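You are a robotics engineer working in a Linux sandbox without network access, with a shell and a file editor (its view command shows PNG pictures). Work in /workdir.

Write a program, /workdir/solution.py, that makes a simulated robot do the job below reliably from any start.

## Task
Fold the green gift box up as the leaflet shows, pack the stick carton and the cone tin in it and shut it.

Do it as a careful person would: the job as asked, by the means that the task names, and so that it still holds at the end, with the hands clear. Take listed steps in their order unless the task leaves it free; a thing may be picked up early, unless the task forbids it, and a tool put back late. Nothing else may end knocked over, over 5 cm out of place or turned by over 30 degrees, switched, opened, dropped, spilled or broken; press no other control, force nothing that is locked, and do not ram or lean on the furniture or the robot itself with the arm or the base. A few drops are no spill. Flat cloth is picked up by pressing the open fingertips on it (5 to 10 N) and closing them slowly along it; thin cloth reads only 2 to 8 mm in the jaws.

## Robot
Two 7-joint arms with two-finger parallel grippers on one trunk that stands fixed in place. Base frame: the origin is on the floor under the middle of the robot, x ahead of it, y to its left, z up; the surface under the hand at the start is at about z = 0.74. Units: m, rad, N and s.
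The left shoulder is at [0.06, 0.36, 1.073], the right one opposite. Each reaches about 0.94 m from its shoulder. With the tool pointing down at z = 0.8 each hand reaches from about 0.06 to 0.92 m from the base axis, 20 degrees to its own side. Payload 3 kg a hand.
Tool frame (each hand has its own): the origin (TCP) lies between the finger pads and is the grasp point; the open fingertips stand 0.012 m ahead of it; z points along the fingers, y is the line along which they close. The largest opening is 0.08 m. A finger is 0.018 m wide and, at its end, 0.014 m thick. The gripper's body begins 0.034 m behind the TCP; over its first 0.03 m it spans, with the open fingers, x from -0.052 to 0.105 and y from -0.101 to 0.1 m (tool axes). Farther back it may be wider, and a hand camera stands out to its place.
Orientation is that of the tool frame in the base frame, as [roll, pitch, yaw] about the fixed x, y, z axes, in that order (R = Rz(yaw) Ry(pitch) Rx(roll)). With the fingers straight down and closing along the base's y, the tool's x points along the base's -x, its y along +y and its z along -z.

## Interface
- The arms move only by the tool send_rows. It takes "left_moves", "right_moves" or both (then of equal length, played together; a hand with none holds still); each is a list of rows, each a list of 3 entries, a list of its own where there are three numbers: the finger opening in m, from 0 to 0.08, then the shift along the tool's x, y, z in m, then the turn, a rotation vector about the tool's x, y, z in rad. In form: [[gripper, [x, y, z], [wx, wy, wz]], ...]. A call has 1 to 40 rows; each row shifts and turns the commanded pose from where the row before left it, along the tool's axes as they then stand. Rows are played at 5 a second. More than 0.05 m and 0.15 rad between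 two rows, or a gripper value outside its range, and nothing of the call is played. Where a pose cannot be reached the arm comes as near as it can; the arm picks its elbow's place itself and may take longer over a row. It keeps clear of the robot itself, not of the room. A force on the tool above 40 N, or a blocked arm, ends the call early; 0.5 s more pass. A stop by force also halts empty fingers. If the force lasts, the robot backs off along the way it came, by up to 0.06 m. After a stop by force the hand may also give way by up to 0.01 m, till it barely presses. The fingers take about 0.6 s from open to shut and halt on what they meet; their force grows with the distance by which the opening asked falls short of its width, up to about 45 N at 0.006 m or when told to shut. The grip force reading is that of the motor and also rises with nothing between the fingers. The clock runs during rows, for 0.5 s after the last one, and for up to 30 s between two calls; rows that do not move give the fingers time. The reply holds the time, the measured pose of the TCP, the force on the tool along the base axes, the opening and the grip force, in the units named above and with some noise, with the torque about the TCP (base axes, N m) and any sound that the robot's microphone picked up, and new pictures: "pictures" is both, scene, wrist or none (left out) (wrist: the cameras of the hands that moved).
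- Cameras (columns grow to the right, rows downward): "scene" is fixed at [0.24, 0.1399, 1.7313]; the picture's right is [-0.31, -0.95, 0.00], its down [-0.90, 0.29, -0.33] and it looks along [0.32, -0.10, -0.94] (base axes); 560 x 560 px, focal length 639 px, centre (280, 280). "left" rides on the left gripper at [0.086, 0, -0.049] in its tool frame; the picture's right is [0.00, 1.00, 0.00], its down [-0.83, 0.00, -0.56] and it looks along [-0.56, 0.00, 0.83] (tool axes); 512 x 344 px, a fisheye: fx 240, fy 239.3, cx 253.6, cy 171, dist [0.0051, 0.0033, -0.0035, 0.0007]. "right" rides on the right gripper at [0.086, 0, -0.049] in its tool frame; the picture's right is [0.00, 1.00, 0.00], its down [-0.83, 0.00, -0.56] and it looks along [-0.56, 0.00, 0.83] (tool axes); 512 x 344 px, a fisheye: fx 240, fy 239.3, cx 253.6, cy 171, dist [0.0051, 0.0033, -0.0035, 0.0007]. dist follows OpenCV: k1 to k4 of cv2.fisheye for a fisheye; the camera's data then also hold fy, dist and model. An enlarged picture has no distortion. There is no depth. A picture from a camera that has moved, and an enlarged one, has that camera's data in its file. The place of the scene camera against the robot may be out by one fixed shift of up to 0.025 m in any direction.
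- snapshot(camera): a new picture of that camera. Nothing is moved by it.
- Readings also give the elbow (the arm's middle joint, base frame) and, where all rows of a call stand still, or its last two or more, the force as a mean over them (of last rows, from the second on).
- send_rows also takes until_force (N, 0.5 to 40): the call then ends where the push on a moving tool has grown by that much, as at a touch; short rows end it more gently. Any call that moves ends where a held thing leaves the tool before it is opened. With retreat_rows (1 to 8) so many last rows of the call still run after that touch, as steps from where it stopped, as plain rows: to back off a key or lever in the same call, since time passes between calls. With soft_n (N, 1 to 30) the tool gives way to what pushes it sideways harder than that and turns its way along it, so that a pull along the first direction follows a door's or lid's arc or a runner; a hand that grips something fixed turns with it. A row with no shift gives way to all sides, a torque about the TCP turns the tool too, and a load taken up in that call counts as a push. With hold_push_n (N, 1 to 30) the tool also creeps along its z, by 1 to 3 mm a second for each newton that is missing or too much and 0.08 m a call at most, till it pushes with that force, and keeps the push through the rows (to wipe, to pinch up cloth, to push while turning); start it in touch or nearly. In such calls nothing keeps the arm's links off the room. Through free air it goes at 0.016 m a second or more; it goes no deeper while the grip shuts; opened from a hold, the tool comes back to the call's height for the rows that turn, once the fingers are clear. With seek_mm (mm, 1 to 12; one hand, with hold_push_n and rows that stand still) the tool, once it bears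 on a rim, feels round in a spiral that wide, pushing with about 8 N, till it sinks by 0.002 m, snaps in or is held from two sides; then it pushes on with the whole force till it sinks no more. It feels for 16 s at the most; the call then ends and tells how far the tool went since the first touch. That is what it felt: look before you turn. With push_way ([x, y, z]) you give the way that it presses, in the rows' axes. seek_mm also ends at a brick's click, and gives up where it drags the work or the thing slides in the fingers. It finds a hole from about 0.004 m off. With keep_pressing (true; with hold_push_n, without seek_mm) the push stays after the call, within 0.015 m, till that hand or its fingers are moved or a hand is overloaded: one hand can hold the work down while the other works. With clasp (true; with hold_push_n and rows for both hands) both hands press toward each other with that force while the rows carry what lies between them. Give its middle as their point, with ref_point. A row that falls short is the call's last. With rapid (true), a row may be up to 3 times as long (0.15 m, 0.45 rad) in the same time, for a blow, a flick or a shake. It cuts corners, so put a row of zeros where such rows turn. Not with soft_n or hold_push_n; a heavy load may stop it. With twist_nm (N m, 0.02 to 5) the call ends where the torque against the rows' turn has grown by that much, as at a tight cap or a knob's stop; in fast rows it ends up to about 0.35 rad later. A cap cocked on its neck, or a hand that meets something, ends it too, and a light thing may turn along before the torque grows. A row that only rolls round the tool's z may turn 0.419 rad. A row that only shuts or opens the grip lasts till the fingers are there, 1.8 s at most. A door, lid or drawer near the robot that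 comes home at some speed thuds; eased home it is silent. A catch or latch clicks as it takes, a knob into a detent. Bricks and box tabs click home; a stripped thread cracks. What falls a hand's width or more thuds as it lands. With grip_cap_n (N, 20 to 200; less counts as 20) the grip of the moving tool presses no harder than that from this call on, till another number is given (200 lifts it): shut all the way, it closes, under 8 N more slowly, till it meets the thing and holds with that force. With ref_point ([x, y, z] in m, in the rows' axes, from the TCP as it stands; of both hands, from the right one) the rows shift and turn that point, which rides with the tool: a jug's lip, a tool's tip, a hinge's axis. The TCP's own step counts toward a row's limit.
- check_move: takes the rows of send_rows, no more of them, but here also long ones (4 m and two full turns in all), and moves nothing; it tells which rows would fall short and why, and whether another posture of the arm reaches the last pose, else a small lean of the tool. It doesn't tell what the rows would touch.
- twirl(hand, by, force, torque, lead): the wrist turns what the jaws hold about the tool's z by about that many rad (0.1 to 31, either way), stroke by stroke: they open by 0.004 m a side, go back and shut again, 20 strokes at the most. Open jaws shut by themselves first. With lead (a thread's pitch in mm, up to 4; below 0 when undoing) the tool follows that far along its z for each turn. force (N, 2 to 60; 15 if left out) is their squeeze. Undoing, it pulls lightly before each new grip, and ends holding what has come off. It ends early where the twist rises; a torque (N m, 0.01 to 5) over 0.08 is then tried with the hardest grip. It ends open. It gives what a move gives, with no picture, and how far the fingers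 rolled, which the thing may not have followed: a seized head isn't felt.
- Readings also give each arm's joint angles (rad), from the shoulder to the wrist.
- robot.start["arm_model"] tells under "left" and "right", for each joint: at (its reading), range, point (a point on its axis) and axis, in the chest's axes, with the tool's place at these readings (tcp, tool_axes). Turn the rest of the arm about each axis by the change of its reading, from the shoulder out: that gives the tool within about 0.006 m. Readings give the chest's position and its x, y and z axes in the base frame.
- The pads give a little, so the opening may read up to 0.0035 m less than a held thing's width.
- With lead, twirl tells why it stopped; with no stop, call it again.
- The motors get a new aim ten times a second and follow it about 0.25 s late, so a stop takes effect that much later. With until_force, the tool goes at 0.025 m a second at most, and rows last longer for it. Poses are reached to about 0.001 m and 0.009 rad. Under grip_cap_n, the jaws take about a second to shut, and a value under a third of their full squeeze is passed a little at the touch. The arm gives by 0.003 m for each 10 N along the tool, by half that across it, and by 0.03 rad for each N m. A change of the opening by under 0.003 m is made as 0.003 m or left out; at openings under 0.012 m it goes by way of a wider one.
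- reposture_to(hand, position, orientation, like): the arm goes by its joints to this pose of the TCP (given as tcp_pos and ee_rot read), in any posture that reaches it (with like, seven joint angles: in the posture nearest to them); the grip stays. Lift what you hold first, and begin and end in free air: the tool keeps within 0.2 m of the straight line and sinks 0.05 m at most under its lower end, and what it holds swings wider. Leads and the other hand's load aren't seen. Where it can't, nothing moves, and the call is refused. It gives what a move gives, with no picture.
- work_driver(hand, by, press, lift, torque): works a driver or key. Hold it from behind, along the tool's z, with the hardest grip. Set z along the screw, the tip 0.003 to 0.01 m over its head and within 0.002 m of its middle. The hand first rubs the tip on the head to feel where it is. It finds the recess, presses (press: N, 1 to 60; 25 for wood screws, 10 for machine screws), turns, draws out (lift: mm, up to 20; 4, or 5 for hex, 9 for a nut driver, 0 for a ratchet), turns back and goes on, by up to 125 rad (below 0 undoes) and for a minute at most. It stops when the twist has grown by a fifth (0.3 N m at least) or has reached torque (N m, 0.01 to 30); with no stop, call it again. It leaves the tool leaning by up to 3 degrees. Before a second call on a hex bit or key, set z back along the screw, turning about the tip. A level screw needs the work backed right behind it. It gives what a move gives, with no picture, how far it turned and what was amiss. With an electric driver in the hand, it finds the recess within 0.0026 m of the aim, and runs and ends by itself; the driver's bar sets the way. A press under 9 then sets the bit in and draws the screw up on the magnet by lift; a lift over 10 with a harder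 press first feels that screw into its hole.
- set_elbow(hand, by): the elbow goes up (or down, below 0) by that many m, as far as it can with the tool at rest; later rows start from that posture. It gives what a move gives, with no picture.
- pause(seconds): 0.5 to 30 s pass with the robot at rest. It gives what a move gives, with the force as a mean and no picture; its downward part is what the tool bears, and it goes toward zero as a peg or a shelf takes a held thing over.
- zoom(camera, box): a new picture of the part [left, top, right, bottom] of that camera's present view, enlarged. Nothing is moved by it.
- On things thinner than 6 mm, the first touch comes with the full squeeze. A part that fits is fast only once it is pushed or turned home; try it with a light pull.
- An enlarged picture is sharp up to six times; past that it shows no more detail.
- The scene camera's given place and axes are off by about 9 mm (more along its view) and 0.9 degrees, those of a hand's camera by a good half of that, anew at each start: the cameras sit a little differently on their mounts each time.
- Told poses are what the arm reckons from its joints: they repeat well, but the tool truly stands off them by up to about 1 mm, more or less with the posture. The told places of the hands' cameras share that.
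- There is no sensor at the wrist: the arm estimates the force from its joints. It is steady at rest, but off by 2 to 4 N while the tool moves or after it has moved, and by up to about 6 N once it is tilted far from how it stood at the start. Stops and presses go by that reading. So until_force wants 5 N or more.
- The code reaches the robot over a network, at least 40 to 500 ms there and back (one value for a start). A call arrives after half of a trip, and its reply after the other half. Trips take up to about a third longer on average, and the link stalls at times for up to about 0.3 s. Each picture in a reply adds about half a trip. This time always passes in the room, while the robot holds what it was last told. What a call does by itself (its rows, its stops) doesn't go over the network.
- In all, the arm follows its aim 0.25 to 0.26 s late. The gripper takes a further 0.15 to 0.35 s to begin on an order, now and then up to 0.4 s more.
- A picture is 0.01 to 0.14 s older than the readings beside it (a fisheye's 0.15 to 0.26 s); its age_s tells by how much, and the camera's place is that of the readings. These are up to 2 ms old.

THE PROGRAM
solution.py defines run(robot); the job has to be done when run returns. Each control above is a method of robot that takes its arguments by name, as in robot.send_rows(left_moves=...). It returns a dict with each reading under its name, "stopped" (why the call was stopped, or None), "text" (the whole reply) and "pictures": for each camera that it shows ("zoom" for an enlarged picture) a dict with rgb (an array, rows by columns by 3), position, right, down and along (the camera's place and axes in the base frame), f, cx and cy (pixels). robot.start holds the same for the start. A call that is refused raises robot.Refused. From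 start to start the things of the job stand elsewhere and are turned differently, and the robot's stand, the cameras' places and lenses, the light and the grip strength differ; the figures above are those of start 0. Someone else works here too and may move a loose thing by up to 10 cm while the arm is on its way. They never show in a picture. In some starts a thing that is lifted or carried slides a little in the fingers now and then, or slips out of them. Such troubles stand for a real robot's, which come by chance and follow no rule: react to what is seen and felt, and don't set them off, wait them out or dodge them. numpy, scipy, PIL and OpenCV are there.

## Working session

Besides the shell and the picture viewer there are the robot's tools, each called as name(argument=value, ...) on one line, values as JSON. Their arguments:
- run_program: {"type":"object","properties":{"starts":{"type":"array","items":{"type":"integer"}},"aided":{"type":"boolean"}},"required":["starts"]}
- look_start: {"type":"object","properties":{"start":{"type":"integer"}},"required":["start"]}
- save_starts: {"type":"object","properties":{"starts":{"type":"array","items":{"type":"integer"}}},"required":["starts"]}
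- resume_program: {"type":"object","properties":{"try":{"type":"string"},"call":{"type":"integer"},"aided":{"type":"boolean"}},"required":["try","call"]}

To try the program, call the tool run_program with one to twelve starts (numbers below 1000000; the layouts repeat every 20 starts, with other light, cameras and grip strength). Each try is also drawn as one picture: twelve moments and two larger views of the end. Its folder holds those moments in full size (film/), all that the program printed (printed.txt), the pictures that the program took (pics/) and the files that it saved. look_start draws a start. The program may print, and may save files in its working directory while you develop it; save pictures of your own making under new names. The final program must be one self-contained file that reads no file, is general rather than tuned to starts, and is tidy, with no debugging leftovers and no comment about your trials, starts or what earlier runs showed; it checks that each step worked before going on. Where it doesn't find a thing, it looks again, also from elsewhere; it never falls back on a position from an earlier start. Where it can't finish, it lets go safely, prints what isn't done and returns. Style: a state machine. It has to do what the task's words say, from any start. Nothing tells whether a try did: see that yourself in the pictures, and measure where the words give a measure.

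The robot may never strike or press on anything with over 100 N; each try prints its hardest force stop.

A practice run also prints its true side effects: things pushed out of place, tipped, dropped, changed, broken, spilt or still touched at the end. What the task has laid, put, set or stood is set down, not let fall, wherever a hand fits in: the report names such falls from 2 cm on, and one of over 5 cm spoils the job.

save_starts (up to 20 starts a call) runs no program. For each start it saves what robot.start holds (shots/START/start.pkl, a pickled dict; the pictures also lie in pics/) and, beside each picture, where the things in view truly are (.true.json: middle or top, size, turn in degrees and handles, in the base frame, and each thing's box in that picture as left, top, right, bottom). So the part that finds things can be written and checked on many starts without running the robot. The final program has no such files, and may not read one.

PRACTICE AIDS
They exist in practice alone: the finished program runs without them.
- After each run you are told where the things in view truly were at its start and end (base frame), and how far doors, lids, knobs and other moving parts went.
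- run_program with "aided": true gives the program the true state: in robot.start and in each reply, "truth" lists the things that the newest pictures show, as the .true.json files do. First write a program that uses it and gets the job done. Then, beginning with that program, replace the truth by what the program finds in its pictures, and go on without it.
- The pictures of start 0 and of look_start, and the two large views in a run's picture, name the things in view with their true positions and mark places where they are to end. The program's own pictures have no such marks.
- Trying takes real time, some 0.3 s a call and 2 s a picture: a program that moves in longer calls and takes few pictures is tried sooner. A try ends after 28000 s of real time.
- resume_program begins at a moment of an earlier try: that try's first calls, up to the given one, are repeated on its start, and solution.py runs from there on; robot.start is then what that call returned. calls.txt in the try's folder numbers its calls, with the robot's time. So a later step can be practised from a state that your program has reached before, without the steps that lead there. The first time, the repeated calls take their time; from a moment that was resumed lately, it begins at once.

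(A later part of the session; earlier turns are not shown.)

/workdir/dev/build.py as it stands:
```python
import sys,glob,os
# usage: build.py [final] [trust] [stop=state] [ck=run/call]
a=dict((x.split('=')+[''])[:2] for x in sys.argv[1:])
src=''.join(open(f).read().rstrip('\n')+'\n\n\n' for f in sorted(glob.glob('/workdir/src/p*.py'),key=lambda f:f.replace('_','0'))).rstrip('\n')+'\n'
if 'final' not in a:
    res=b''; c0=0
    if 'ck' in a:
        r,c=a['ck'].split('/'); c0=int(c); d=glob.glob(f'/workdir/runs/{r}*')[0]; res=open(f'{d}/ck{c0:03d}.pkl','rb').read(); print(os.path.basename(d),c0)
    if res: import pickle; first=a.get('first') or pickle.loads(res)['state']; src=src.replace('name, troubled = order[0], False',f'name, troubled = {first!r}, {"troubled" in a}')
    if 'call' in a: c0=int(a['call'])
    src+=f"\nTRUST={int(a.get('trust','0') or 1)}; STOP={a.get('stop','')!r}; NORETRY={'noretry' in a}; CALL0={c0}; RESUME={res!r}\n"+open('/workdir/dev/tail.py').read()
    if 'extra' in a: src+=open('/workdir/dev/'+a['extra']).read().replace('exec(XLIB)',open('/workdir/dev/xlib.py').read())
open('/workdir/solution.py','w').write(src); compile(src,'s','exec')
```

```bash
cd /workdir && cat src/p6_steps.py
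```

```text
# ---------------------------------------------------------------- the steps

def front_edge_arc(box, hinge, table):
    """Poses in which the left fingers bear on the front wall's edge while it swings up."""
    def pose(angle, squeeze, depth=0.0, lean=0.0):
        c, sn = cs(angle)
        edge = vec(hinge, table + 1.5) + (60.2 - squeeze) * vec(-c, sn) - 1.5 * vec(sn, c)
        return front_pose(box, *(edge + depth * cs(min(lean, 90 - angle))[::-1] * (1, -1)), lean)
    return pose


class Job(Bench):
    """The states. Each begins and ends with the hands free and checks its result."""

    def check(self, state, least):
        """Makes sure that the folds of a state stand at least at an angle."""
        self.look(*NAME, scan=STATES[state].folds)
        for name in STATES[state].folds:
            self.require(name, least)

    def draw_near(self):
        """Brings a box that has been pushed away back within the hands' reach."""
        if not self.stands_at(self.second_place(), 35):
            self.release_front(LEFT, self.hold_front(LEFT))
            self.overlook(*NAME)
            self.look(*NAME)

    def survey(self):
        """Finds the card, the items and the table, and measures how the hands' cameras sit."""
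        arms, aside = self.arms, vec(*((0, 0, 0), (40, -30, 30), (-30, 30, 60))[self.tries["survey"] % 3 - 1])
        arms.move(both(lambda s: survey_pose(s, 400, -s * 210, 290, fwd=-15).moved(aside)))
        views = arms.views(*NAME)
        card = search_card(views, {"x": 520, "y": 0, "yaw": 0}, 350, 180)
        card = fit_card(views, card, {"x": 30, "y": 30, "yaw": 10})
        x, y, _ = frame_of(card).world(0, 60, 0).clip((420, -150, 0), (580, 80, 0))
        for ahead, apart, outward, fwd, side in ((30, 190, 165, 12, 8), (0, 170, 90, 0, -10), (-50, 170, 0, -10, 5)):
            arms.move(both(lambda s: survey_pose(s, x + ahead, y - s * apart, 190, outward, fwd, side).moved(aside / 2)))
            views += arms.views(*NAME)
        self.card = calibrate(views, card)
        if min(agreement([view], fit_card([view], self.card, {"x": 3, "y": 3, "yaw": 1}, (5, 3))) for view in views) < 0.6:
            raise Trouble("the flat card was not seen clearly")
        self.desk = map_desk(views, self.card)
        for s in NAME:
            arms.correct(s, vec(self.card[s, 6], self.card[s, 7], 0))
        self.note_items(views)

    def needed_room(self):
        """The part of the table that the card and the fingers will still sweep."""
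        flat = "front" not in self.card
        first, second = self.first_place() if flat else self.box, self.second_place()
        busy = footprint(second, (-370, -70), (370, 70)) | footprint(second, (-250, -200), (250, 100))
        for t in np.linspace(0, 1, 5):
            busy |= footprint(Frame(*(first.o + t * (second.o - first.o))[:2], -90), (-245, -125), (245, 70))
        if flat:
            path, sense = next_slide(self.box, first, self.desk)
            if sense < 0:
                path += next_slide(path[-1], first, self.desk)[0]
            for frame in path[::3] + [first]:
                busy |= grown(under_card(frame) | footprint(frame, (-195, 110), (195, 145)), 12)
        return busy

    def clear_room(self):
        """Puts aside the items that lie in the way; tells whether there were any."""
        for item in (CARTON, TIN):
            if item not in self.items:
                self.search_item(item)
        busy = self.needed_room()
        in_way = [item for item, frame in self.items.items() if (busy & under_item(item, frame)).any()]
        for item in in_way:
            self.park(item, busy)
        return bool(in_way)

    def make_room(self):
        """Looks where the items lie now, and puts them aside if need be."""
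        self.note_items(self.look(*NAME))
        if self.clear_room():
            self.look(*NAME)

    def align(self):
        """Slides the flat card, by the notches beside its wings, to where both hands can work on it."""
        arms, goal = self.arms, self.first_place()
        self.clear_room()
        path, sense = next_slide(self.box, goal, self.desk)
        swing = wrap(path[-1].yaw - path[0].yaw)

        def strain(s, camera):
            turned = outward_turn(s, path[0].hand((0, 0, 0), camera))
            return max(abs(turned - 65), abs(turned + s * swing - 65))

        camera = {s: min((-90, 90), key=lambda c: strain(s, c)) for s in NAME}

        def notch(frame, out, z):
            return lambda s: notch_pose(frame, s, sense * s, camera[s], out, z[s] if isinstance(z, dict) else z)

        arms.move(both(notch(path[0], 33, 150)), both(notch(path[0], 33, 90)))
        self.note_items(self.look(*NAME))
        box = self.box
        if not self.stands_at(path[0], 15):
            raise Trouble("the card was moved")
        path = slide_path(box, path[-1], self.desk)
        arms.move(both(notch(box, 33, 12)))
        table = self.touch_table(lambda s, z: notch(box, 33, z)(s), NAME)
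        z = {s: table[s] + 0.7 for s in NAME}
        arms.work(both(notch(box, 33, z)), both(notch(box, 0, z), step=8),
                  *(both(notch(frame, 0, z), step=11) for frame in path[1:]), rest(),
                  both(notch(path[-1], 13, 2.5), 2), both(notch(path[-1], 30, 130)))
        self.card.update(x=path[-1].o[0], y=path[-1].o[1], yaw=path[-1].yaw)
        self.note_items(self.look(*NAME))
        self.overlook(*NAME)
        off = abs(goal.local(self.box.o))
        if off[0] > 15 or off[1] > 10 or abs(wrap(self.box.yaw - goal.yaw)) > 4:
            return "align"

    def feel_front_edge(self, table):
        """Pushes the left fingers against the front wall's edge; notes how far back it truly lies."""
        arms, box = self.arms, self.box
        arms.work(to(LEFT, front_pose(box, -120.7, table + 0.4)))
        for push in (3, 6):
            arms.work(to(LEFT, front_pose(box, push - 116.7, table), step=1.2), rest())
            resisted = -arms.lag(LEFT) @ box.R[:, 1]
            if resisted > 1.5:
                self.edge_error = push - resisted
                return
        raise Trouble("the front edge was not felt")

    def reach_front(self, y, lean):
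        """Pins the card with the right hand and brings the left one to the table before it."""
        arms, box = self.arms, self.box
        if outward_turn(RIGHT, arms.aim[RIGHT]) < 150:
            arms.move({RIGHT: box.hand((140, y + 30, 150), 10, gap=70), LEFT: front_pose(box, -140, 130)})
        arms.move({RIGHT: pin_pose(box, y, lean).raised(65), LEFT: front_pose(box, -140, 80)})
        self.look(*NAME)
        if not self.stands_at(box, 15):
            raise Trouble("the card was moved")
        self.pin(RIGHT, pin_pose(self.box, y, lean), 11, -4)
        self.expect({"back": self.card.get("back", 0) + self.card.pop("pitch", 0)}, 3)
        self.slack.pop("pitch", None)
        arms.move(to(LEFT, front_pose(self.box, -135, 50)))
        self.look(LEFT)
        box = self.box
        arms.move(to(LEFT, front_pose(box, -123, 14)))
        return self.touch_table(lambda s, z: front_pose(box, -122, z), [LEFT])[LEFT] - 0.1

    def crease(self):
        """Creases the back hinge by tipping the base up, so that the lid's end will stand off the table."""
        arms = self.arms
        if self.card.get("pitch", 0) > 9:
            return "front wall"
        if not self.stands_at(self.first_place(), 24):
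            return "align"
        self.make_room()
        table = self.reach_front(70, 25)
        self.feel_front_edge(table)
        box, hinge = self.box, vec(56.5 + self.edge_error, table + 1.5)

        def pose(angle, squeeze):
            wall = cs(angle + ramp(angle, (0, 22, 30), (0, 9, 10)))
            edge = hinge + (113 * cs(angle) + (60.2 - squeeze) * wall) * (-1, 1) - 1.5 * wall[::-1]
            return front_pose(box, *edge, ramp(angle, (12, 45), (0, 20)))

        angles = (0, 0.3, 0.8, 1.5, 2.5, 4, 6, 8, 10, 12.5, 15, 17.5, 20, 22.5, 25, 28, 31, 34, 37, 40, 44, 48, 52)
        arms.work(*through(LEFT, (pose(a, ramp(a, (0, 8), (3, 4.3))) for a in angles)), rest(6),
                  *through(LEFT, (pose(44, 2), pose(36, 0), pose(28, -6), front_pose(box, -135, 90, 10))))
        self.unpin(RIGHT, pin_pose(box, 70, 25), 60)
        self.expect({"pitch": 16}, 3)
        self.expect({"back": 0, "front": 0}, 2)
        self.check("crease", 9)

    def front(self):
        """Raises the front wall, in two pushes, and overbends it till it stays upright."""
        arms = self.arms
        table = self.reach_front(14, 26)
        box, flat = self.box, self.card["front"] < 8
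        if flat:
            self.feel_front_edge(table)
        arc = front_edge_arc(box, self.edge_error - 56.5, table)
        if flat:
            angles = (0, 1, 2.5, 4.5, 7, 10, 13, 16, 20, 24, 28, 32, 36, 39)
            arms.work(*through(LEFT, (arc(a, ramp(a, (0, 15), (3.5, 5)), 0, ramp(a, (7, 39), (0, 12))) for a in angles)),
                      rest(5), *through(LEFT, (arc(30, 3, 0, 9), arc(18, 0, 0, 4), arc(12, -4, 0, 4))))
        arms.work(to(LEFT, front_pose(box, -130, 20, 4)))
        self.unpin(RIGHT, pin_pose(box, 14), 12)
        self.pin(RIGHT, pin_pose(box, 32), 8, -1.5)

        def pose(a):
            return arc(a, ramp(a, (11, 18, 30, 45, 70), (1.5, 2.5, 1.5, 0.5, 0)), ramp(a, (35, 70), (8, 12)),
                       ramp(a, (12, 50, 90, 145, 159), (0, 24, 32, 32, 30)))

        angles = (13, 16, 20, 25, 30, 36, 43, 51, 60, 70, 81, 92, 103, 113, 122, 129, 135, 140, 144, 148, 152, 156, 159)
        arms.work(*through(LEFT, (front_pose(box, -122, table + 4, 2), arc(11, -3, 8), arc(11, 0, 8))),
                  to(LEFT, pose(11), 2), *through(LEFT, map(pose, angles)))
        arms.wait(20)
        arms.work(*through(LEFT, map(pose, (148, 135, 120, 105, 90, 78))),
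                  *through(LEFT, (front_pose(box, -95, 55, 22), front_pose(box, -110, 130, 10))))
        self.expect({"front": 91, "left front ear": -33, "right front ear": -33}, 5)
        self.look(*NAME, scan=STATES["front wall"].folds)
        self.unpin(RIGHT, pin_pose(box, 32), 110)
        self.expect({"pitch": self.card["back"], "back": 0}, 3)
        self.require("front", 85)

    def back(self):
        """Raises the back wall by the lid's end and overbends it till it stays upright."""
        arms, box = self.arms, self.box

        def pin_at():
            return self.box.hand((-203, 0, 3), 180, gap=72)

        arms.move({RIGHT: rear_pose(box, 200, 240 if self.card["back"] > 30 else 170), LEFT: pin_at().raised(150)})
        arms.reposture(LEFT, pin_at().raised(130))
        arms.move({RIGHT: rear_pose(box, 286, 110), LEFT: pin_at().raised(70)})
        self.look(*NAME)
        if not self.stands_at(box, 15):
            raise Trouble("the card was moved")
        pinned = pin_at()
        arms.move(to(LEFT, pinned.raised(45)))
        self.pin(LEFT, pinned, 8, 1.5)
        self.expect({"back": self.card["back"] + self.card.pop("pitch", 0)}, 3)
        self.slack.pop("pitch", None)
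        self.look(*NAME)
        box = self.box

        def behind(angle, radius, lean):
            lid = cs(angle + ramp(radius, (61, 130, 200), (0, 6, 9.5)))
            spot = (56.5, 1.5) + min(radius, 61.2) * cs(angle) + max(radius - 61.2, 0) * lid + 1.5 * lid[::-1] * (1, -1)
            return rear_pose(box, *spot, lean)

        def at_end(angle):
            lean, flap = ramp(angle, (16, 24, 50, 70), (0, 8, 28, 42)), angle + ramp(angle, (18, 45), (0, 9))
            end = (56.5, 1.5) + 61.2 * cs(angle) + 163.9 * cs(flap) + 1.5 * cs(flap)[::-1] * (1, -1)
            return rear_pose(box, *(end - ramp(angle, (25, 55), (24, 15)) * cs(min(lean, 90 - flap))[::-1]), lean)

        arms.move(to(RIGHT, rear_pose(box, 286, 70)), to(RIGHT, rear_pose(box, 284, 40)))
        arms.work(to(RIGHT, at_end(16), 3), *through(RIGHT, map(at_end, range(19, 65, 3))),
                  *through(RIGHT, (behind(a, 210, ramp(a, (64, 72), (38, 42))) for a in range(68, 105, 4))),
                  *through(RIGHT, (behind(104 + (210 - r) / 40, r, 42) for r in range(195, 40, -15))), rest(),
                  *through(RIGHT, (behind(a, 48, ramp(a, (114, 134), (40, 36)))
                                   for a in (114, 121, 128, 134, 139, 142, 145, 148, 151, 154, 156))))
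        arms.wait(15)
        arms.work(*through(RIGHT, (behind(140, 48, 36), behind(120, 48, 38), behind(100, 48, 43),
                                   rear_pose(box, 110, 50, 45), rear_pose(box, 170, 60, 30))))
        self.unpin(LEFT, pinned, 90)
        arms.move({RIGHT: box.hand((210, 190, 130), 45, -10, 10, 80), LEFT: overlook_pose(box, LEFT)},
                  to(RIGHT, box.hand((260, 110, 150), 0, -6, 15)))
        self.overlook(*NAME)
        self.expect({"back": 85, "lid": 0, "left back ear": -8, "right back ear": -8}, 4)
        self.check("back wall", 70)

    def ears(self, s):
        """Folds both ears on one side in while the other hand holds the box."""
        arms = self.arms
        self.make_room()
        held = self.hold_front(-s)
        self.look(s)
        for wall in ("back", "front"):
            name, box, angle = f"{NAME[s]} {wall} ear", self.box, min(self.card[wall] + 2, 90)
            if self.card[name] > 60:
                continue

            def pose(a):
                return ear_pose(box, s, wall, angle, a)

            if wall == "back":
                arms.move(to(s, box.hand((s * 260, 110, 130), -90 + s * 90, -6, s * 20, 80)))
            first = 1.3 * min(self.card[name], 0) - 9
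            arms.move(*through(s, (pose(first - 7).drawn_back(110), pose(first - 2).drawn_back(30), pose(first))))
            last, stays = ((130, 135, 138), 72) if wall == "back" else ((131, 139, 146, 150, 152), 82)
            angles = (*np.arange(first + 12, 24, 8), 28, 40, 53, 67, 82, 96, 110, 121, *last)
            arms.work(*through(s, map(pose, angles)), rest(14),
                      *through(s, map(pose, (130, 112, 94, 75, 55, 40))), to(s, pose(40).drawn_back(100)))
            self.expect({name: stays}, 4)
        self.overlook(s)
        self.release_front(-s, held)
        self.overlook(-s)
        self.check(f"{NAME[s]} ears", 50)

    def lift_side(self, s, held):
        """Tips the box by its lid to get the fingers under a side flap that lies flat."""
        box = self.box

        def holder(radius, roll=0.0):
            return {-s: tuck_grip_pose(held, -s, 90, radius, 0, roll)}

        self.arms.work(to(s, side_pose(box, s, 250, 30, 30)) | holder(203, 8.5),
                       to(s, side_pose(box, s, 230, 18, 30), 2), to(s, raising_pose(box, s, 0, 8.5), 3), rest(3),
                       *(to(s, raising_pose(box, s, 24 * t, 8.5 * (1 - t))) | holder(203, 8.5 * (1 - t))
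                         for t in np.linspace(0.1, 1, 10)), holder(199.5) | rest(2), rest())

    def fold_side(self, s, held):
        """Stands a side flap upright and folds it in over the ears with the back of one finger."""
        arms, box = self.arms, self.box
        arms.move(to(s, side_pose(box, s, 260, 100, 20)))
        if self.card.get(f"{NAME[s]} outer", 0) < 25:
            self.lift_side(s, held)
        else:
            arms.work(to(s, side_pose(box, s, 260, 30, 30)), to(s, raising_pose(box, s, 24), step=10))
        arms.work(*through(s, (raising_pose(box, s, a) for a in (27, 30, 34, 39, 44, 50, 56, 61, 66, 71, 76, 81, 86, 89))),
                  rest(3), *through(s, (folding_pose(box, s, *FOLD_OVER[0], gap) for gap in range(8, 65, 8))), rest(4))
        arms.work(*through(s, (folding_pose(box, s, *spot) for spot in FOLD_OVER[1:]), step=6), rest(2))

    def gather_side(self, s):
        """Takes a side flap that has sprung half open between the fingers again."""
        box = self.box
        poses = [gathering_pose(box, s, a, ramp(a, (40, 89), (46, 34))) for a in np.linspace(36, 89, 12)]
        self.arms.move(to(s, poses[0].drawn_back(150)), to(s, poses[0].drawn_back(100)))
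        self.arms.work(to(s, poses[0], step=10), *through(s, poses[1:]), rest(2),
                       *through(s, (gathering_pose(box, s, 89, lean) for lean in (28, 21, 14, 7, 0))),
                       to(s, box.hand((s * 90, -8, 24)), step=5))

    def lock_side(self, s):
        """Pinches the two walls together and presses their top with the palm; tells whether the tabs clicked."""
        arms, box, clicks = self.arms, self.box, self.arms.clicks

        def astride(x, z, gap, rows=1):
            return to(s, box.hand((s * x, -8, z), gap=gap), rows)

        def squeeze():
            wide = arms.width(s) + 8
            arms.work(astride(103, 24, wide), rest(2), astride(103, 28, wide), rest(2), astride(103, 28, 0), rest(4))

        def press(depth):
            arms.work(astride(104, 24, 13), rest(3), astride(104, depth, 13, 6), rest(2))

        def press_pinched(depth):
            arms.work(astride(104, depth, 0), rest(3), astride(104, depth, 13), rest(3), astride(104, 12, 13, 2), rest(2))

        arms.work(astride(100, 24, 35), rest(2), astride(101, 24, 20), rest(3), astride(103, 24, 0), rest(4))
        caught = arms.width(s) > 6
        self.expect({f"{NAME[s]} outer": 50, f"{NAME[s]} top": 45 * caught, f"{NAME[s]} inner": 55 * caught}, 6)
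        for attempt in range(4 * caught):
            if attempt or arms.width(s) > 10.5:
                squeeze()
            if 6 < arms.width(s) < 12:
                press(14)
                for depth in (15, 13.5):
                    if arms.clicks == clicks:
                        press_pinched(depth)
            if arms.clicks > clicks:
                arms.work(astride(104, 10, 13, 3), rest(2))
                break
        arms.work(astride(104, 20, 50), rest(3), astride(104, 130, 50))
        return arms.clicks > clicks

    def side(self, s):
        """Raises a side flap, folds it in over the ears and presses it till its tabs click home."""
        name = NAME[s]
        self.make_room()
        self.draw_near()
        held = self.hold_tuck(-s)
        self.look(s)
        if self.card.get(f"{name} inner", 0) > 25 and self.card[f"{name} outer"] > 25:
            self.gather_side(s)
        else:
            self.fold_side(s, held)
        locked = self.lock_side(s)
        self.overlook(s)
        self.release_tuck(-s, held)
        self.overlook(-s)
        if not locked:
            raise Trouble(f"the {name} side did not lock")
        self.expect({f"{name} outer": 89.5, f"{name} top": 88.5, f"{name} inner": 91, f"{name} front ear": 89.5,
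                     f"{name} back ear": 89.5, "front": 89, "back": 89.5, "lid": 0}, 1.0)
        self.look(*NAME)

    def pack_tin(self):
        """Sets the tin down in a front corner, out of the carton's way."""
        arms = self.arms
        corner = -self.hand_for(CARTON) if CARTON in self.items else RIGHT
        s = self.pick(TIN)
        box = self.box
        spot = box.hand((corner * 42, -19, 14.5), side=-corner * 7, gap=0)
        arms.move(to(s, arms.aim[s].raised(100)), to(s, box.hand((s * 270, -40, 120))),
                  to(s, box.hand((corner * 42, -40, 115))), to(s, spot.raised(80)), to(s, spot.raised(15)),
                  to(s, spot, 4), rest())
        self.put(60, spot.raised(115))
        self.overlook(s)
        self.look(*NAME)
        if CARTON not in self.items:
            return "inspection"

    def pack_carton(self):
        """Rests the carton's far end on the base and lets the other end down."""
        arms = self.arms
        s = self.pick(CARTON, 60)
        box = self.box
        spot = carton_pose(box, s, 0)
        above = spot.moved(box.R @ (0, -20, 110))
        arms.move(to(s, arms.aim[s].raised(140)), to(s, box.tool((s * 200, -60, 200), attitude(90 - s * 90, 10))),
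                  to(s, above), to(s, spot.raised(30)), to(s, spot, 6), rest())
        self.put(44, above)
        self.overlook(s)
        self.look(*NAME)

    def inspect(self):
        """Looks into the box: both items must lie in it, clear of where the lid's flaps come down."""
        arms, views = self.arms, []
        for s in NAME:
            arms.move(to(s, self.box.hand((s * 150, -40, 240), -90 + s * 90, gap=80)),
                      to(s, self.box.hand((-s * 50, -30, 240), -90 + s * 90, side=-s * 10)))
            views += arms.views(s)
            inside = footprint(self.box, (-105, -58), (105, 58))
            seen = {item: best_sighting(views, self.card, item, inside, CARD) for item in (TIN, CARTON)}
            arms.move(to(s, self.box.hand((s * 150, -40, 240), -90 + s * 90)))
            self.overlook(s)
            if all(sighting and sighting.whole for sighting in seen.values()):
                break
        for item, state in ((TIN, "tin"), (CARTON, "carton")):
            if not seen[item]:
                return state
            self.items.pop(item, None)
        if self.tries["inspection"] < 5 and any(self.straighten(item, seen[item].frame) for item in seen):
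            return "inspection"

    def straighten(self, item, lying):
        """Drags an item by its top if it lies too near the front or a side; tells whether it did."""
        box, way = self.box, cs(wrap(lying.yaw - self.box.yaw, 180))
        middle = box.local(lying.o)[:2]
        half = abs(way) * (item.length - item.width) / 2 + item.width / 2
        if item is CARTON:
            half = (abs(way) * item.length + abs(way[::-1]) * item.width) / 2
        if abs(middle[0]) + half[0] < 87 and middle[1] - half[1] > -51:
            return False
        shift = middle.clip(half - (80, 43), (80, 55) - half) - middle
        s = LEFT if middle[0] < 0 else RIGHT
        spot = middle + way * np.clip(s * 40 - middle[0] - shift[0] / 2, *vec(-0.4, 0.4) * item.length)
        self.arms.move(to(s, box.hand((s * 200, -40, 150), gap=0)), to(s, dragging_pose(box, s, spot, 120)),
                       to(s, dragging_pose(box, s, spot, 28)))
        self.arms.work(to(s, dragging_pose(box, s, spot, 19.5), 4), rest(),
                       to(s, dragging_pose(box, s, spot + shift, 19.5), step=3), rest(),
                       to(s, dragging_pose(box, s, spot + shift, 25), 2), to(s, dragging_pose(box, s, spot, 120)),
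                       to(s, box.hand((s * 200, -40, 150))))
        self.overlook(s)
        return True

    def wing(self, s):
        """Overbends a wing of the lid, so that it will pass inside the side wall."""
        arms, name = self.arms, f"{NAME[s]} wing"
        self.draw_near()
        held = self.hold_tuck(-s)
        self.look(s)
        box = self.box

        def pose(a):
            return wing_pose(box, s, a)

        arms.move(to(s, box.hand((s * 260, 60, 190), -90 + s * 70, gap=0)),
                  *through(s, (pose(-35).drawn_back(90), pose(-30).drawn_back(30), pose(-25))))
        arms.work(*through(s, map(pose, (-5, 3, 10, 18, 28, 40, 53, 67, 82, 96, 110, 121, 130, 137, 144, 151, 158, 165))))
        arms.wait(6)
        arms.work(*through(s, map(pose, (145, 125, 105, 85, 65, 45))), to(s, pose(45).drawn_back(100)))
        self.overlook(s)
        self.release_tuck(-s, held)
        self.overlook(-s)
        self.expect({name: 96}, 4)
        self.check(name, 85)

    def tuck(self):
        """Creases the tuck flap while the left hand holds the side wall."""
        self.draw_near()
        arms, box, first = self.arms, self.box, self.card.get("tuck", 0)
        wall = box.hand((-105.2, -28, 46), fwd=25)
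        clear = wall.raised(20).drawn_back(90)
        arms.move({LEFT: box.hand((-190, -55, 180), -100, 12, gap=50), RIGHT: box.hand((220, 30, 270), 0, 0, 20, 60)},
                  to(LEFT, clear), to(LEFT, wall.drawn_back(35)), to(LEFT, wall, step=20))
        self.pinch(LEFT, 9.5)
        arms.work(to(LEFT, wall.raised(-2), 2), rest())
        arms.move(*through(RIGHT, (box.hand((200, 56, 280), 180, 0, 35), crease_pose(box, first).drawn_back(70))),
                  to(RIGHT, crease_pose(box, first), step=25))
        self.pinch(RIGHT, CARD)
        angles = [a for a in (3, 7, 12, 18, 24, 31, 38, 45, 51, 57, 63, 68, 73, 78) if a > first]
        arms.work(to(RIGHT, crease_pose(box, first, down=2), 2),
                  *through(RIGHT, (crease_pose(box, a, down=2) for a in angles)))
        arms.wait(4)
        arms.work(*through(RIGHT, (crease_pose(box, a, down=ramp(a, (52, 78), (0, 2))) for a in (72, 65, 58, 52, 46))),
                  rest(2), grip(RIGHT, 40), rest(2), to(RIGHT, crease_pose(box, 46).drawn_back(70)))
        arms.work(to(LEFT, wall, 2), grip(LEFT, 50), rest(2), to(LEFT, wall.drawn_back(35)), to(LEFT, clear))
        self.overlook(*NAME)
        self.expect({"tuck": 43}, 4)
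        self.check("tuck flap", 28)

    def shut(self):
        """Bends the tuck flap under with one finger, leads it in behind the front wall and presses the lid home."""
        self.draw_near()
        arms, box, lid, tuck = self.arms, self.box, max(self.card["lid"], 0), self.card["tuck"] - 4
        gap, radius = 36.6, 76.8

        def tucking(lid, tuck, gap=60.0):
            return lid_pose(box, tucking_spot(lid, tuck, max(0, lid - 31)), max(0, lid - 31), gap)

        def pressing(lid, lean=0.0, gap=gap + 24):
            return pressing_pose(box, lid, radius, lean, gap)

        arms.move(to(RIGHT, box.hand((200, 10, 260), -10, gap=60)))
        if lid < 66:
            arms.move(*through(RIGHT, (tucking(lid, tuck).raised(50), tucking(lid, tuck).raised(5))))
            bends = ((0, 42), (0, 52), (0, 62), (1, 72), (4, 82), (8, 92), (13, 100), (19, 108), (25, 114), (31, 118))
            arms.work(*through(RIGHT, (tucking(max(a, lid), max(b, tuck)) for a, b in bends), step=6), rest(2),
                      *through(RIGHT, (tucking(max(31, lid), 118, g) for g in (52, 45, gap))), rest(4),
                      *through(RIGHT, (tucking(a, 118, gap) for a in (35, 40, 45, 50, 54, 58, 61, 64, 66) if a > lid), step=6),
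                      rest(3))
            arms.work(*through(RIGHT, (pressing(max(66.5, 66 + i), 30 - 5 * i, gap + 4 * i) for i in range(7))), rest(2))
        else:
            arms.move(to(RIGHT, pressing(66).raised(60)), to(RIGHT, pressing(66)))
        arms.work(*through(RIGHT, map(pressing, (74, 77, 80, 83, 86, 88, 90, 91, 92))), rest(12))
        blocked = arms.lag(RIGHT)[2] > 3.5
        arms.work(*through(RIGHT, map(pressing, (88, 84, 80, 70))), to(RIGHT, pressing(70).raised(120)))
        self.overlook(RIGHT)
        self.expect({"lid": 90, "tuck": 90}, 1.5)
        if blocked:
            raise Trouble("the lid does not go home")
        self.check("lid", 83)


State = namedtuple("State", "action folds tries retry", defaults=({}, 3, None))
EAR_RANGE = (-40, 100)
STATES = {
    "survey": State(Job.survey),
    "align": State(Job.align, tries=9),
    "crease": State(Job.crease, {"pitch": (0, 30)}, 5),
    "front wall": State(Job.front, {"front": (0, 105)}, 4),
    "back wall": State(Job.back, {"back": (0, 100)}, 4),
    "right ears": State(lambda job: job.ears(RIGHT), {"right back ear": EAR_RANGE, "right front ear": EAR_RANGE}),
    "left ears": State(lambda job: job.ears(LEFT), {"left back ear": EAR_RANGE, "left front ear": EAR_RANGE}),
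    "left side": State(lambda job: job.side(LEFT), {"left outer": (0, 90)}, 5),
    "right side": State(lambda job: job.side(RIGHT), {"right outer": (0, 90)}, 5),
    "tin": State(Job.pack_tin, tries=5, retry="inspection"),
    "carton": State(Job.pack_carton, tries=5, retry="inspection"),
    "inspection": State(Job.inspect, tries=12),
    "right wing": State(lambda job: job.wing(RIGHT), {"right wing": (0, 120)}),
    "left wing": State(lambda job: job.wing(LEFT), {"left wing": (0, 120)}),
    "tuck flap": State(Job.tuck, {"tuck": (0, 80)}),
    "lid": State(Job.shut, {"lid": (0, 92)}),
}


def run(robot):
    """Goes through the states in order, unless one names another; after trouble it tries again."""
    job, order = Job(robot), [*STATES, "done"]
    name, troubled = order[0], False
    while name != "done" and job.tries[name] < STATES[name].tries:
        state = STATES[name]
        job.tries[name] += 1
        try:
            if troubled:
                job.recover(state.folds)
            name, troubled = state.action(job) or order[order.index(name) + 1], False
        except (Trouble, robot.Refused) as trouble:
            print(f"{name}: {trouble}")
            name, troubled = state.retry or name, True
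    if name != "done":
        with suppress(Trouble, robot.Refused):
            job.let_go()
        print("Not done:", ", ".join(order[order.index(name):-1]))
```

```bash
cd /workdir && python3 dev/build.py trust && cat dev/sl.sh && cat src/p5_job.py
```

```text
#!/bin/bash
# short log: hides good looks
for d in "$@"; do for f in /workdir/runs/$d*/log.txt; do echo "##### $f"; awk '/^  look/{ if ($0 !~ /LOST/ && $5+0>=0.85 && $0 !~ /=/) next } {print}' $f | sed -e 's/ (the readings are from after the stop); the commanded pose is now the measured one//' -e 's/cpu [0-9.]* //' -e 's/the force on the tool passed its limit//' -e 's/send_rows //' | cut -c1-${W:-200}; done; done
# ---------------------------------------------------------------- keeping track of things

class Bench:
    """The arms, what is known of the things on the table, and the holds that the steps share."""

    def __init__(self, robot):
        self.arms = Arms(robot)
        self.card, self.slack = {}, {}
        self.desk = None
        self.items = {}
        self.tries = Counter()
        self.edge_error = 0.0

    @property
    def box(self):
        return frame_of(self.card)

    def expect(self, angles, slack):
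        """Notes the angles at which panels should now stand, and by how much they may not."""
        self.card.update(angles)
        self.slack.update(dict.fromkeys(angles, slack))

    def require(self, name, low, high=180):
        if not low <= self.card[name] <= high:
            raise Trouble(f"the {name} stands at {self.card[name]:.0f} degrees")

    def stands_at(self, goal, margin):
        return np.linalg.norm(self.box.o - goal.o) < margin and abs(wrap(self.box.yaw - goal.yaw)) < margin / 3

    def look(self, *sides, scan=None):
        """Finds the box again; `scan` names panels that may stand anywhere in a range of angles."""
        views = self.arms.views(*sides)
        self.card = follow_card(views, self.card, self.slack, scan or {})
        return views

    def overlook(self, *sides):
        """Brings hands that are clear of the box to its sides, in a good posture."""
        poses = {s: overlook_pose(self.box, s) for s in sides}
        self.arms.move(poses)
        for s in sides:
            joints = self.arms.reply[f"{NAME[s]}_joint angles"]
            if max(abs(joints[2]), abs(joints[4])) > 0.4:
                self.arms.reposture(s, poses[s])

    def let_go(self):
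        """Frees both hands from whatever they touch and lifts them clear."""
        arms = self.arms
        if arms.load:
            self.set_down()
        for s in NAME:
            pose = arms.measured(s).opened(arms.aim[s].gap)
            if pose.p[2] > 190 and arms.width(s) > 60:
                continue
            if arms.width(s) > 1.5:
                pose = pose.opened(max(pose.gap, 40))
            free = pose.drawn_back(60)
            arms.work(to(s, pose, 2), rest(3), to(s, free, step=15), to(s, free.raised(max(0, 260 - free.p[2]))))

    def recover(self, folds):
        """Frees the hands and finds the box again, if need be from other places."""
        self.let_go()
        if not self.desk:
            return
        self.slack.update(dict.fromkeys(folds, 6))
        for shift in ((0, 0, 0), (-60, 0, 70), (50, 0, 110)):
            self.overlook(*NAME)
            self.arms.move(both(lambda s: self.arms.aim[s].moved(shift)))
            with suppress(Trouble):
                self.look(*NAME, scan=folds)
                self.overlook(*NAME)
                return
        raise Trouble("the box was not found again")

    def touch_table(self, pose_at, sides):
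        """The height at which fingertips that come down meet the table; 0 where they are beyond its edge."""
        self.arms.work(*({s: pose_at(s, z) for s in sides} | rest(rows) for z, rows in ((10, 1), (2.5, 2), (-3, 5))),
                       rest())
        return {s: self.arms.lag(s)[2] - 3 if self.arms.lag(s)[2] > 1.2 else 0.0 for s in sides}

    def pin(self, s, pose, depth, pull=0.0):
        """Presses the card to the table; `pull` is the force along Y that the hand will bear."""
        sink = unit((SHOULDER[s] - pose.p) * (1, 1, 0)) * (0.5, 0.28, 0) - UP
        brace = self.box.R @ vec(0, pull, 0) * (0.42, 0.3, 0)
        self.arms.work(to(s, pose.raised(10)), to(s, pose.raised(2.5), 2), to(s, pose, 2),
                       to(s, pose.moved(2.5 * sink), 2), to(s, pose.moved(depth * sink + brace), 3), rest(2))
        if not depth - 2.2 < self.arms.lag(s)[2] < depth + 4:
            raise Trouble("the fingertips did not land on the card")

    def unpin(self, s, pose, height):
        self.arms.work(to(s, pose.raised(3), 3), to(s, pose.raised(3 + height)))

    def pinch(self, s, thickness):
        self.arms.work(grip(s, 0), rest(3))
        if abs(self.arms.width(s) - thickness) > 1.8:
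            raise Trouble("the fingers missed the card")

    def hold_front(self, s):
        """Takes the front wall, draws the box to where the hands can reach its sides and presses it down."""
        box, goal = self.box, self.second_place()
        self.arms.move(to(s, box.hand((s * 150, -70, 140), -90 + s * 90, side=s * 15, gap=40)),
                       to(s, front_grip_pose(box, s, 100)), to(s, front_grip_pose(box, s, 29), step=25))
        self.pinch(s, CARD)
        if not self.stands_at(goal, 12):
            self.arms.work(to(s, front_grip_pose(box, s, 29.5), 2),
                           {s: front_grip_pose(goal, s, 29.5), -s: overlook_pose(goal, -s), "step": 12}, rest())
            self.card.update(x=goal.o[0], y=goal.o[1], yaw=goal.yaw)
            box = goal
        self.arms.work(to(s, front_grip_pose(box, s, 25), 3), rest())
        return box

    def release_front(self, s, box):
        self.arms.work(to(s, front_grip_pose(box, s, 29), 2), grip(s, 40), rest(2),
                       to(s, front_grip_pose(box, s, 110)), to(s, front_grip_pose(box, s, 140).moved(box.R[:, 0] * s * 110)))

    def hold_tuck(self, s):
        """Takes the tuck flap from above, stands the lid upright and presses the box down by it."""
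        box, arms = self.box, self.arms
        angle = self.card["back"] + 0.7 * self.card["lid"]
        arms.move(to(s, box.hand((s * 160, 20, 275), -90 + s * 80, side=s * 10, gap=80)),
                  to(s, tuck_grip_pose(box, s, angle, 255)), to(s, tuck_grip_pose(box, s, angle, 203), step=25))
        self.pinch(s, CARD)
        arms.work(to(s, tuck_grip_pose(box, s, angle, 200.5), 2),
                  *through(s, (tuck_grip_pose(box, s, a, 200.5) for a in np.linspace(angle, 90, 5)[1:])),
                  to(s, tuck_grip_pose(box, s, 90, 199.5)), rest())
        self.expect({"back": 89.5, "lid": 0.5}, 1.0)
        return box

    def release_tuck(self, s, box):
        self.arms.work(to(s, tuck_grip_pose(box, s, 90, 203), 2), grip(s, 80), rest(2),
                       to(s, tuck_grip_pose(box, s, 90, 260)),
                       to(s, box.hand((s * 200, 10, 270), -90 + s * 75, side=s * 10)))

    # ------------------------------------------------------------ the items

    def on_desk(self):
        desk = self.desk
        region = footprint(WORLD, (desk.edge - 20, desk.end - 20), (desk.foot + 60, desk.end + 1220))
        return region & ~footprint(self.box, (-100, -55), (100, 55))

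    def note_items(self, views, items=(CARTON, TIN)):
        """Takes the items' places from pictures; tells whether all were seen whole."""
        sightings = {item: best_sighting(views, self.card, item, self.on_desk()) for item in items}
        for item, seen in sightings.items():
            if seen and (seen.whole or item not in self.items):
                self.items[item] = seen.frame
        return all(seen and seen.whole for seen in sightings.values())

    def search_item(self, item):
        """Looks over the table from several places till the item shows."""
        self.items.pop(item, None)
        for x, y, outward in ((400, 220, 0), (480, 330, 0), (560, 300, 150), (520, 250, -40)):
            self.arms.move(both(lambda s: survey_pose(s, x, self.box.o[1] / 2 - s * y, 290, outward, -10 * cs(outward)[0])))
            if self.note_items(self.arms.views(*NAME), [item]):
                break
        self.overlook(*NAME)
        if item not in self.items:
            raise Trouble(f"the {item.name} was not found")

    def hand_for(self, item):
        return LEFT if self.items[item].o[1] > self.box.o[1] else RIGHT

    def room(self):
        """How far each cell lies from things that are tall enough to meet a hand."""
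        desk = self.desk
        tall = footprint(WORLD, (desk.foot + 15, desk.middle - 225), (2000, desk.middle + 225))
        tall |= GRID[..., 1] < desk.end - 20
        if self.card.get("front", 0) > 30:
            tall |= footprint(self.box, (-150, -62), (150, 66))
        return cv2.distanceTransform((~tall).astype(np.uint8), cv2.DIST_L2, 5) * CELL

    def grasp_pose(self, s, item, offset):
        """The open hand round an item, `offset` from its middle, turned so that it has room."""
        lying, room = self.items[item], self.room()
        if item is TIN:
            cameras = [180 + s * outward for outward in (0, 45, 90, -45, 135)]
        else:
            cameras = [lying.yaw, lying.yaw + 180]
        poses = [WORLD.hand((*(lying.o[:2] + offset * cs(camera)), 9), camera, gap=80) for camera in cameras]
        outline = vec((-52, 0, 0), (110, 0, 0), *((x, y, 0) for x in (-20, 20) for y in (-101, -50, 50, 101)))

        def merit(pose):
            i, j = ((pose.p + outline @ pose.R.T - GRID[0, 0])[:, :2] / CELL).clip(0, vec(*room.shape) - 1).astype(int).T
            turned = outward_turn(s, pose)
            return (min(room[i, j].min(), 25) - abs(turned - 30) / 20 - 50 * (not -55 < turned < 190)
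                    - max(0, from_shoulder(s, pose.p) - 770))

        return max(poses, key=merit)

    def pick(self, item, offset=0.0):
        """Takes an item off the table, after a last look from just above it. Gives the hand."""
        arms = self.arms
        for _ in range(4):
            if item not in self.items:
                self.search_item(item)
            s, before = self.hand_for(item), self.items[item]
            pose = self.grasp_pose(s, item, offset)
            arms.move(to(s, pose.raised(130)), to(s, pose.raised(65)))
            seen = best_sighting(arms.views(s), self.card, item, self.on_desk())
            if seen:
                self.items[item] = seen.frame
                if seen.whole and np.linalg.norm(seen.frame.o - before.o) < 25 and self.hand_for(item) == s:
                    break
            arms.move(to(s, pose.raised(170)))
            if not self.note_items(arms.views(s), [item]) and not seen:
                self.overlook(s)
                del self.items[item]
        else:
            raise Trouble(f"the {item.name} was not seen clearly")
        pose = self.grasp_pose(s, item, offset)
        arms.move(to(s, pose.raised(45)), to(s, pose.raised(16)))
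        arms.move(to(s, pose, 3), until_force=12)
        arms.move(grip(s, 0), rest(4), grip_cap_n=20)
        if abs(arms.width(s) - (item.width - 1.3)) > 3:
            raise Trouble(f"the fingers missed the {item.name}")
        arms.load = s, pose.opened(0)
        del self.items[item]
        return s

    def put(self, gap, clear):
        """Opens the hand that holds an item and takes it away to a pose."""
        s, self.arms.load = self.arms.load[0], None
        self.arms.move(grip(s, gap), rest(2))
        self.arms.move(to(s, clear.opened(gap), step=30), grip_cap_n=200)

    def set_down(self, pose=None):
        """Sets the held item on the table, by default where it was taken."""
        s, pose = self.arms.load[0], pose or self.arms.load[1]
        height = max(60, self.arms.aim[s].p[2] - pose.p[2])
        self.arms.move(to(s, self.arms.aim[s].raised(pose.p[2] + height - self.arms.aim[s].p[2])),
                       to(s, pose.raised(height)), to(s, pose.raised(10)), to(s, pose.raised(0.3), 3), rest())
        self.put(80, pose.raised(120))

    def park(self, item, busy):
        """Moves an item to the nearest bare spot outside a part of the table."""
        s, lying, desk = self.hand_for(item), self.items[item], self.desk
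        for other, frame in self.items.items():
            if other is not item:
                busy = busy | grown(under_item(other, frame), 70)
        free = ~grown(busy, 15) & grown(desk.bare | grown(under_item(item, lying), 30), -15)
        handy = (self.room() > 125) & (from_shoulder(s, GRID) < 700) & (GRID[..., 0] > 330)
        handy &= s * (self.second_place().o[1] - GRID[..., 1]) > 290
        options = []
        for yaw in (0, 90):
            size = np.ceil(vec(item.width, item.length)[::1 if yaw else -1] / CELL).astype(int)
            spots = GRID[handy & (cv2.erode(free.astype(np.uint8), np.ones(size)) > 0)]
            cost = np.linalg.norm(spots - lying.o, axis=1) + abs(wrap(yaw - lying.yaw, 180))
            if len(spots):
                options.append((cost.min(), Frame(*spots[np.argmin(cost), :2], yaw)))
        if not options:
            raise Trouble(f"there is no room to put the {item.name} aside")
        spot = min(options, key=lambda option: option[0])[1]
        s = self.pick(item)
        taken = self.arms.load[1]
        outward = wrap(s * (spot.yaw - 180) - 45, 180) + 45 if item is CARTON else outward_turn(s, taken)
        self.set_down(WORLD.hand((*spot.o[:2], 9), 180 + s * outward, gap=0))
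        self.items[item] = spot
        self.note_items(self.arms.views(s), [item])
        self.overlook(s)

    def first_place(self):
        """Where the front and back walls are raised: the front edge well on the table or well off it."""
        edge = self.desk.edge
        return Frame(max(385, edge + (145 if edge < 285 else 80)), ramp(edge, (300, 380), (-20, -60)), -90)

    def second_place(self):
        """Where the rest is done."""
        return Frame(max(min(480, self.desk.foot - 240), self.desk.edge + 85), 60, -90)
```

run_program(starts=[1,5], aided=true)

```text
start 1: the program ran to its end; ended at 645 s after 279 calls; force stops 3, the hardest at 40 N; side effects: stick carton was let fall 4 cm into its place; picture: runs/098_start1/film.png
truly, at the start (base frame, m): green gift box middle [0.554, -0.129, 0.741], turned 35.0 degrees; stick carton middle [0.483, 0.324, 0.749], turned 51.0 degrees; green gift box inside top [0.552, -0.126, 0.743], turned 35.0 degrees; cone tin middle [0.446, -0.395, 0.749], turned 155.0 degrees; green gift box right lid wing middle [0.554, 0.081, 0.741], turned to 0.0 degrees (shut 90.0, open 0.0); green gift box right back ear middle [0.612, 0.015, 0.741], turned to 0.0 degrees (shut 90.0, open 0.0); green gift box lid middle [0.456, 0.013, 0.741], turned to -0.0 degrees (shut 90.0, open 0.0); green gift box tuck flap middle [0.409, 0.08, 0.741], turned to -0.0 degrees (shut 90.0, open 0.0); green gift box left front ear middle [0.496, -0.273, 0.741], turned to -0.0 degrees (shut 90.0, open 0.0); green gift box back wall middle [0.504, -0.057, 0.741], turned to -0.0 degrees (shut 90.0, open 0.0); green gift box left wall top middle [0.412, -0.228, 0.741], turned to 0.0 degrees (shut 90.0, open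 0.0); green gift box left outer wall middle [0.44, -0.208, 0.741], turned to -0.0 degrees (shut 90.0, open 0.0); green gift box left inner wall middle [0.385, -0.247, 0.741], turned to 0.0 degrees (shut 90.0, open 0.0); green gift box right outer wall middle [0.668, -0.05, 0.741], turned to -0.0 degrees (shut 90.0, open 0.0); green gift box right wall top middle [0.696, -0.031, 0.741], turned to 0.0 degrees (shut 90.0, open 0.0); green gift box right inner wall middle [0.723, -0.012, 0.741], turned to 0.0 degrees (shut 90.0, open 0.0)
truly, at the end (base frame, m): green gift box right wall top middle [0.471, -0.047, 0.803], turned to 88.9 degrees (shut 90.0, open 0.0); green gift box left wall top middle [0.468, 0.163, 0.803], turned to 86.8 degrees (shut 90.0, open 0.0); green gift box right outer wall middle [0.471, -0.051, 0.772], turned to 89.5 degrees (shut 90.0, open 0.0); green gift box left outer wall middle [0.468, 0.166, 0.772], turned to 89.6 degrees (shut 90.0, open 0.0); green gift box right lid wing middle [0.471, -0.038, 0.778], turned to 94.4 degrees (shut 90.0, open 0.0); green gift box right inner wall middle [0.471, -0.044, 0.773], turned to 90.4 degrees (shut 90.0, open 0.0); green gift box left inner wall middle [0.469, 0.159, 0.773], turned to 92.5 degrees (shut 90.0, open 0.0); green gift box lid middle [0.47, 0.058, 0.801], turned to 90.6 degrees (shut 90.0, open 0.0); green gift box front wall middle [0.413, 0.057, 0.772], turned to 89.2 degrees (shut 90.0, open 0.0)
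truly, parts that move: green gift box right lid wing turns from 90 (shut) to 0 (open) degrees: 0 at the start, 0 to 161.9 on the way, 94.4 at the end; green gift box right back ear turns from 90 (shut) to 0 (open) degrees: 0 at the start, -18 to 90 on the way, 89.5 at the end; green gift box lid turns from 90 (shut) to 0 (open) degrees: -0 at the start, -0.9 to 90.6 on the way, 90.6 at the end; green gift box tuck flap turns from 90 (shut) to 0 (open) degrees: -0 at the start, -0.7 to 129.7 on the way, 89 at the end; green gift box left front ear turns from 90 (shut) to 0 (open) degrees: -0 at the start, -44.9 to 90 on the way, 89.5 at the end; green gift box back wall turns from 90 (shut) to 0 (open) degrees: -0 at the start, -0.1 to 144 on the way, 91.2 at the end; green gift box left wall top turns from 90 (shut) to 0 (open) degrees: 0 at the start, -0.5 to 99 on the way, 86.8 at the end; green gift box left outer wall turns from 90 (shut) to 0 (open) degrees: -0 at the start, -0 to 90.4 on the way, 89.6 at the end

start 5: the program ran to its end; ended at 821 s after 325 calls; force stops 2, the hardest at 40 N; side effects: stick carton was let fall 3 cm into its place; picture: runs/098_start5/film.png
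truly, at the start (base frame, m): green gift box middle [0.585, 0.051, 0.741], turned -142.0 degrees; stick carton middle [0.651, 0.311, 0.749], turned 130.0 degrees; green gift box inside top [0.588, 0.047, 0.743], turned -142.0 degrees; cone tin middle [0.581, -0.338, 0.749], turned -66.0 degrees; green gift box front wall middle [0.532, 0.119, 0.741], turned to 0.0 degrees (shut 90.0, open 0.0); green gift box left front ear middle [0.636, 0.198, 0.741], turned to -0.0 degrees (shut 90.0, open 0.0); green gift box right lid wing middle [0.596, -0.16, 0.741], turned to 0.0 degrees (shut 90.0, open 0.0); green gift box tuck flap middle [0.74, -0.151, 0.741], turned to -0.0 degrees (shut 90.0, open 0.0); green gift box right front ear middle [0.43, 0.039, 0.741], turned to -0.0 degrees (shut 90.0, open 0.0); green gift box lid middle [0.69, -0.086, 0.741], turned to -0.0 degrees (shut 90.0, open 0.0); green gift box left outer wall middle [0.696, 0.135, 0.741], turned to -0.0 degrees (shut 90.0, open 0.0); green gift box right back ear middle [0.534, -0.096, 0.741], turned to 0.0 degrees (shut 90.0, open 0.0); green gift box left wall top middle [0.722, 0.156, 0.741], turned to 0.0 degrees (shut 90.0, open 0.0); green gift box back wall middle [0.638, -0.019, 0.741], turned to -0.0 degrees (shut 90.0, open 0.0); green gift box right outer wall middle [0.475, -0.034, 0.741], turned to -0.0 degrees (shut 90.0, open 0.0); green gift box left inner wall middle [0.749, 0.176, 0.741], turned to 0.0 degrees (shut 90.0, open 0.0)
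truly, at the end (base frame, m): green gift box right wall top middle [0.466, -0.046, 0.803], turned to 89.4 degrees (shut 90.0, open 0.0); green gift box left wall top middle [0.463, 0.164, 0.803], turned to 87.1 degrees (shut 90.0, open 0.0); green gift box right outer wall middle [0.466, -0.049, 0.772], turned to 89.5 degrees (shut 90.0, open 0.0); green gift box left outer wall middle [0.463, 0.168, 0.772], turned to 89.6 degrees (shut 90.0, open 0.0); green gift box right lid wing middle [0.466, -0.035, 0.779], turned to 95.7 degrees (shut 90.0, open 0.0); green gift box left lid wing middle [0.463, 0.154, 0.779], turned to 95.3 degrees (shut 90.0, open 0.0); green gift box right inner wall middle [0.466, -0.042, 0.773], turned to 89.9 degrees (shut 90.0, open 0.0); green gift box left inner wall middle [0.463, 0.161, 0.773], turned to 92.2 degrees (shut 90.0, open 0.0); green gift box lid middle [0.465, 0.059, 0.802], turned to 89.6 degrees (shut 90.0, open 0.0); green gift box tuck flap middle [0.41, 0.058, 0.774], turned to 90.0 degrees (shut 90.0, open 0.0); green gift box front wall middle [0.407, 0.058, 0.772], turned to 89.2 degrees (shut 90.0, open 0.0)
truly, parts that move: green gift box front wall turns from 90 (shut) to 0 (open) degrees: 0 at the start, -0.5 to 153.8 on the way, 89.2 at the end; green gift box left front ear turns from 90 (shut) to 0 (open) degrees: -0 at the start, -55 to 90 on the way, 89.5 at the end; green gift box right lid wing turns from 90 (shut) to 0 (open) degrees: 0 at the start, 0 to 162.3 on the way, 95.7 at the end; green gift box tuck flap turns from 90 (shut) to 0 (open) degrees: -0 at the start, -0.5 to 133.2 on the way, 90 at the end; green gift box right front ear turns from 90 (shut) to 0 (open) degrees: -0 at the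 start, -55 to 90 on the way, 89.5 at the end; green gift box lid turns from 90 (shut) to 0 (open) degrees: -0 at the start, -1.1 to 89.6 on the way, 89.6 at the end; green gift box left outer wall turns from 90 (shut) to 0 (open) degrees: -0 at the start, -0 to 90.4 on the way, 89.6 at the end; green gift box right back ear turns from 90 (shut) to 0 (open) degrees: 0 at the start, -20.8 to 90 on the way, 89.5 at the end
```

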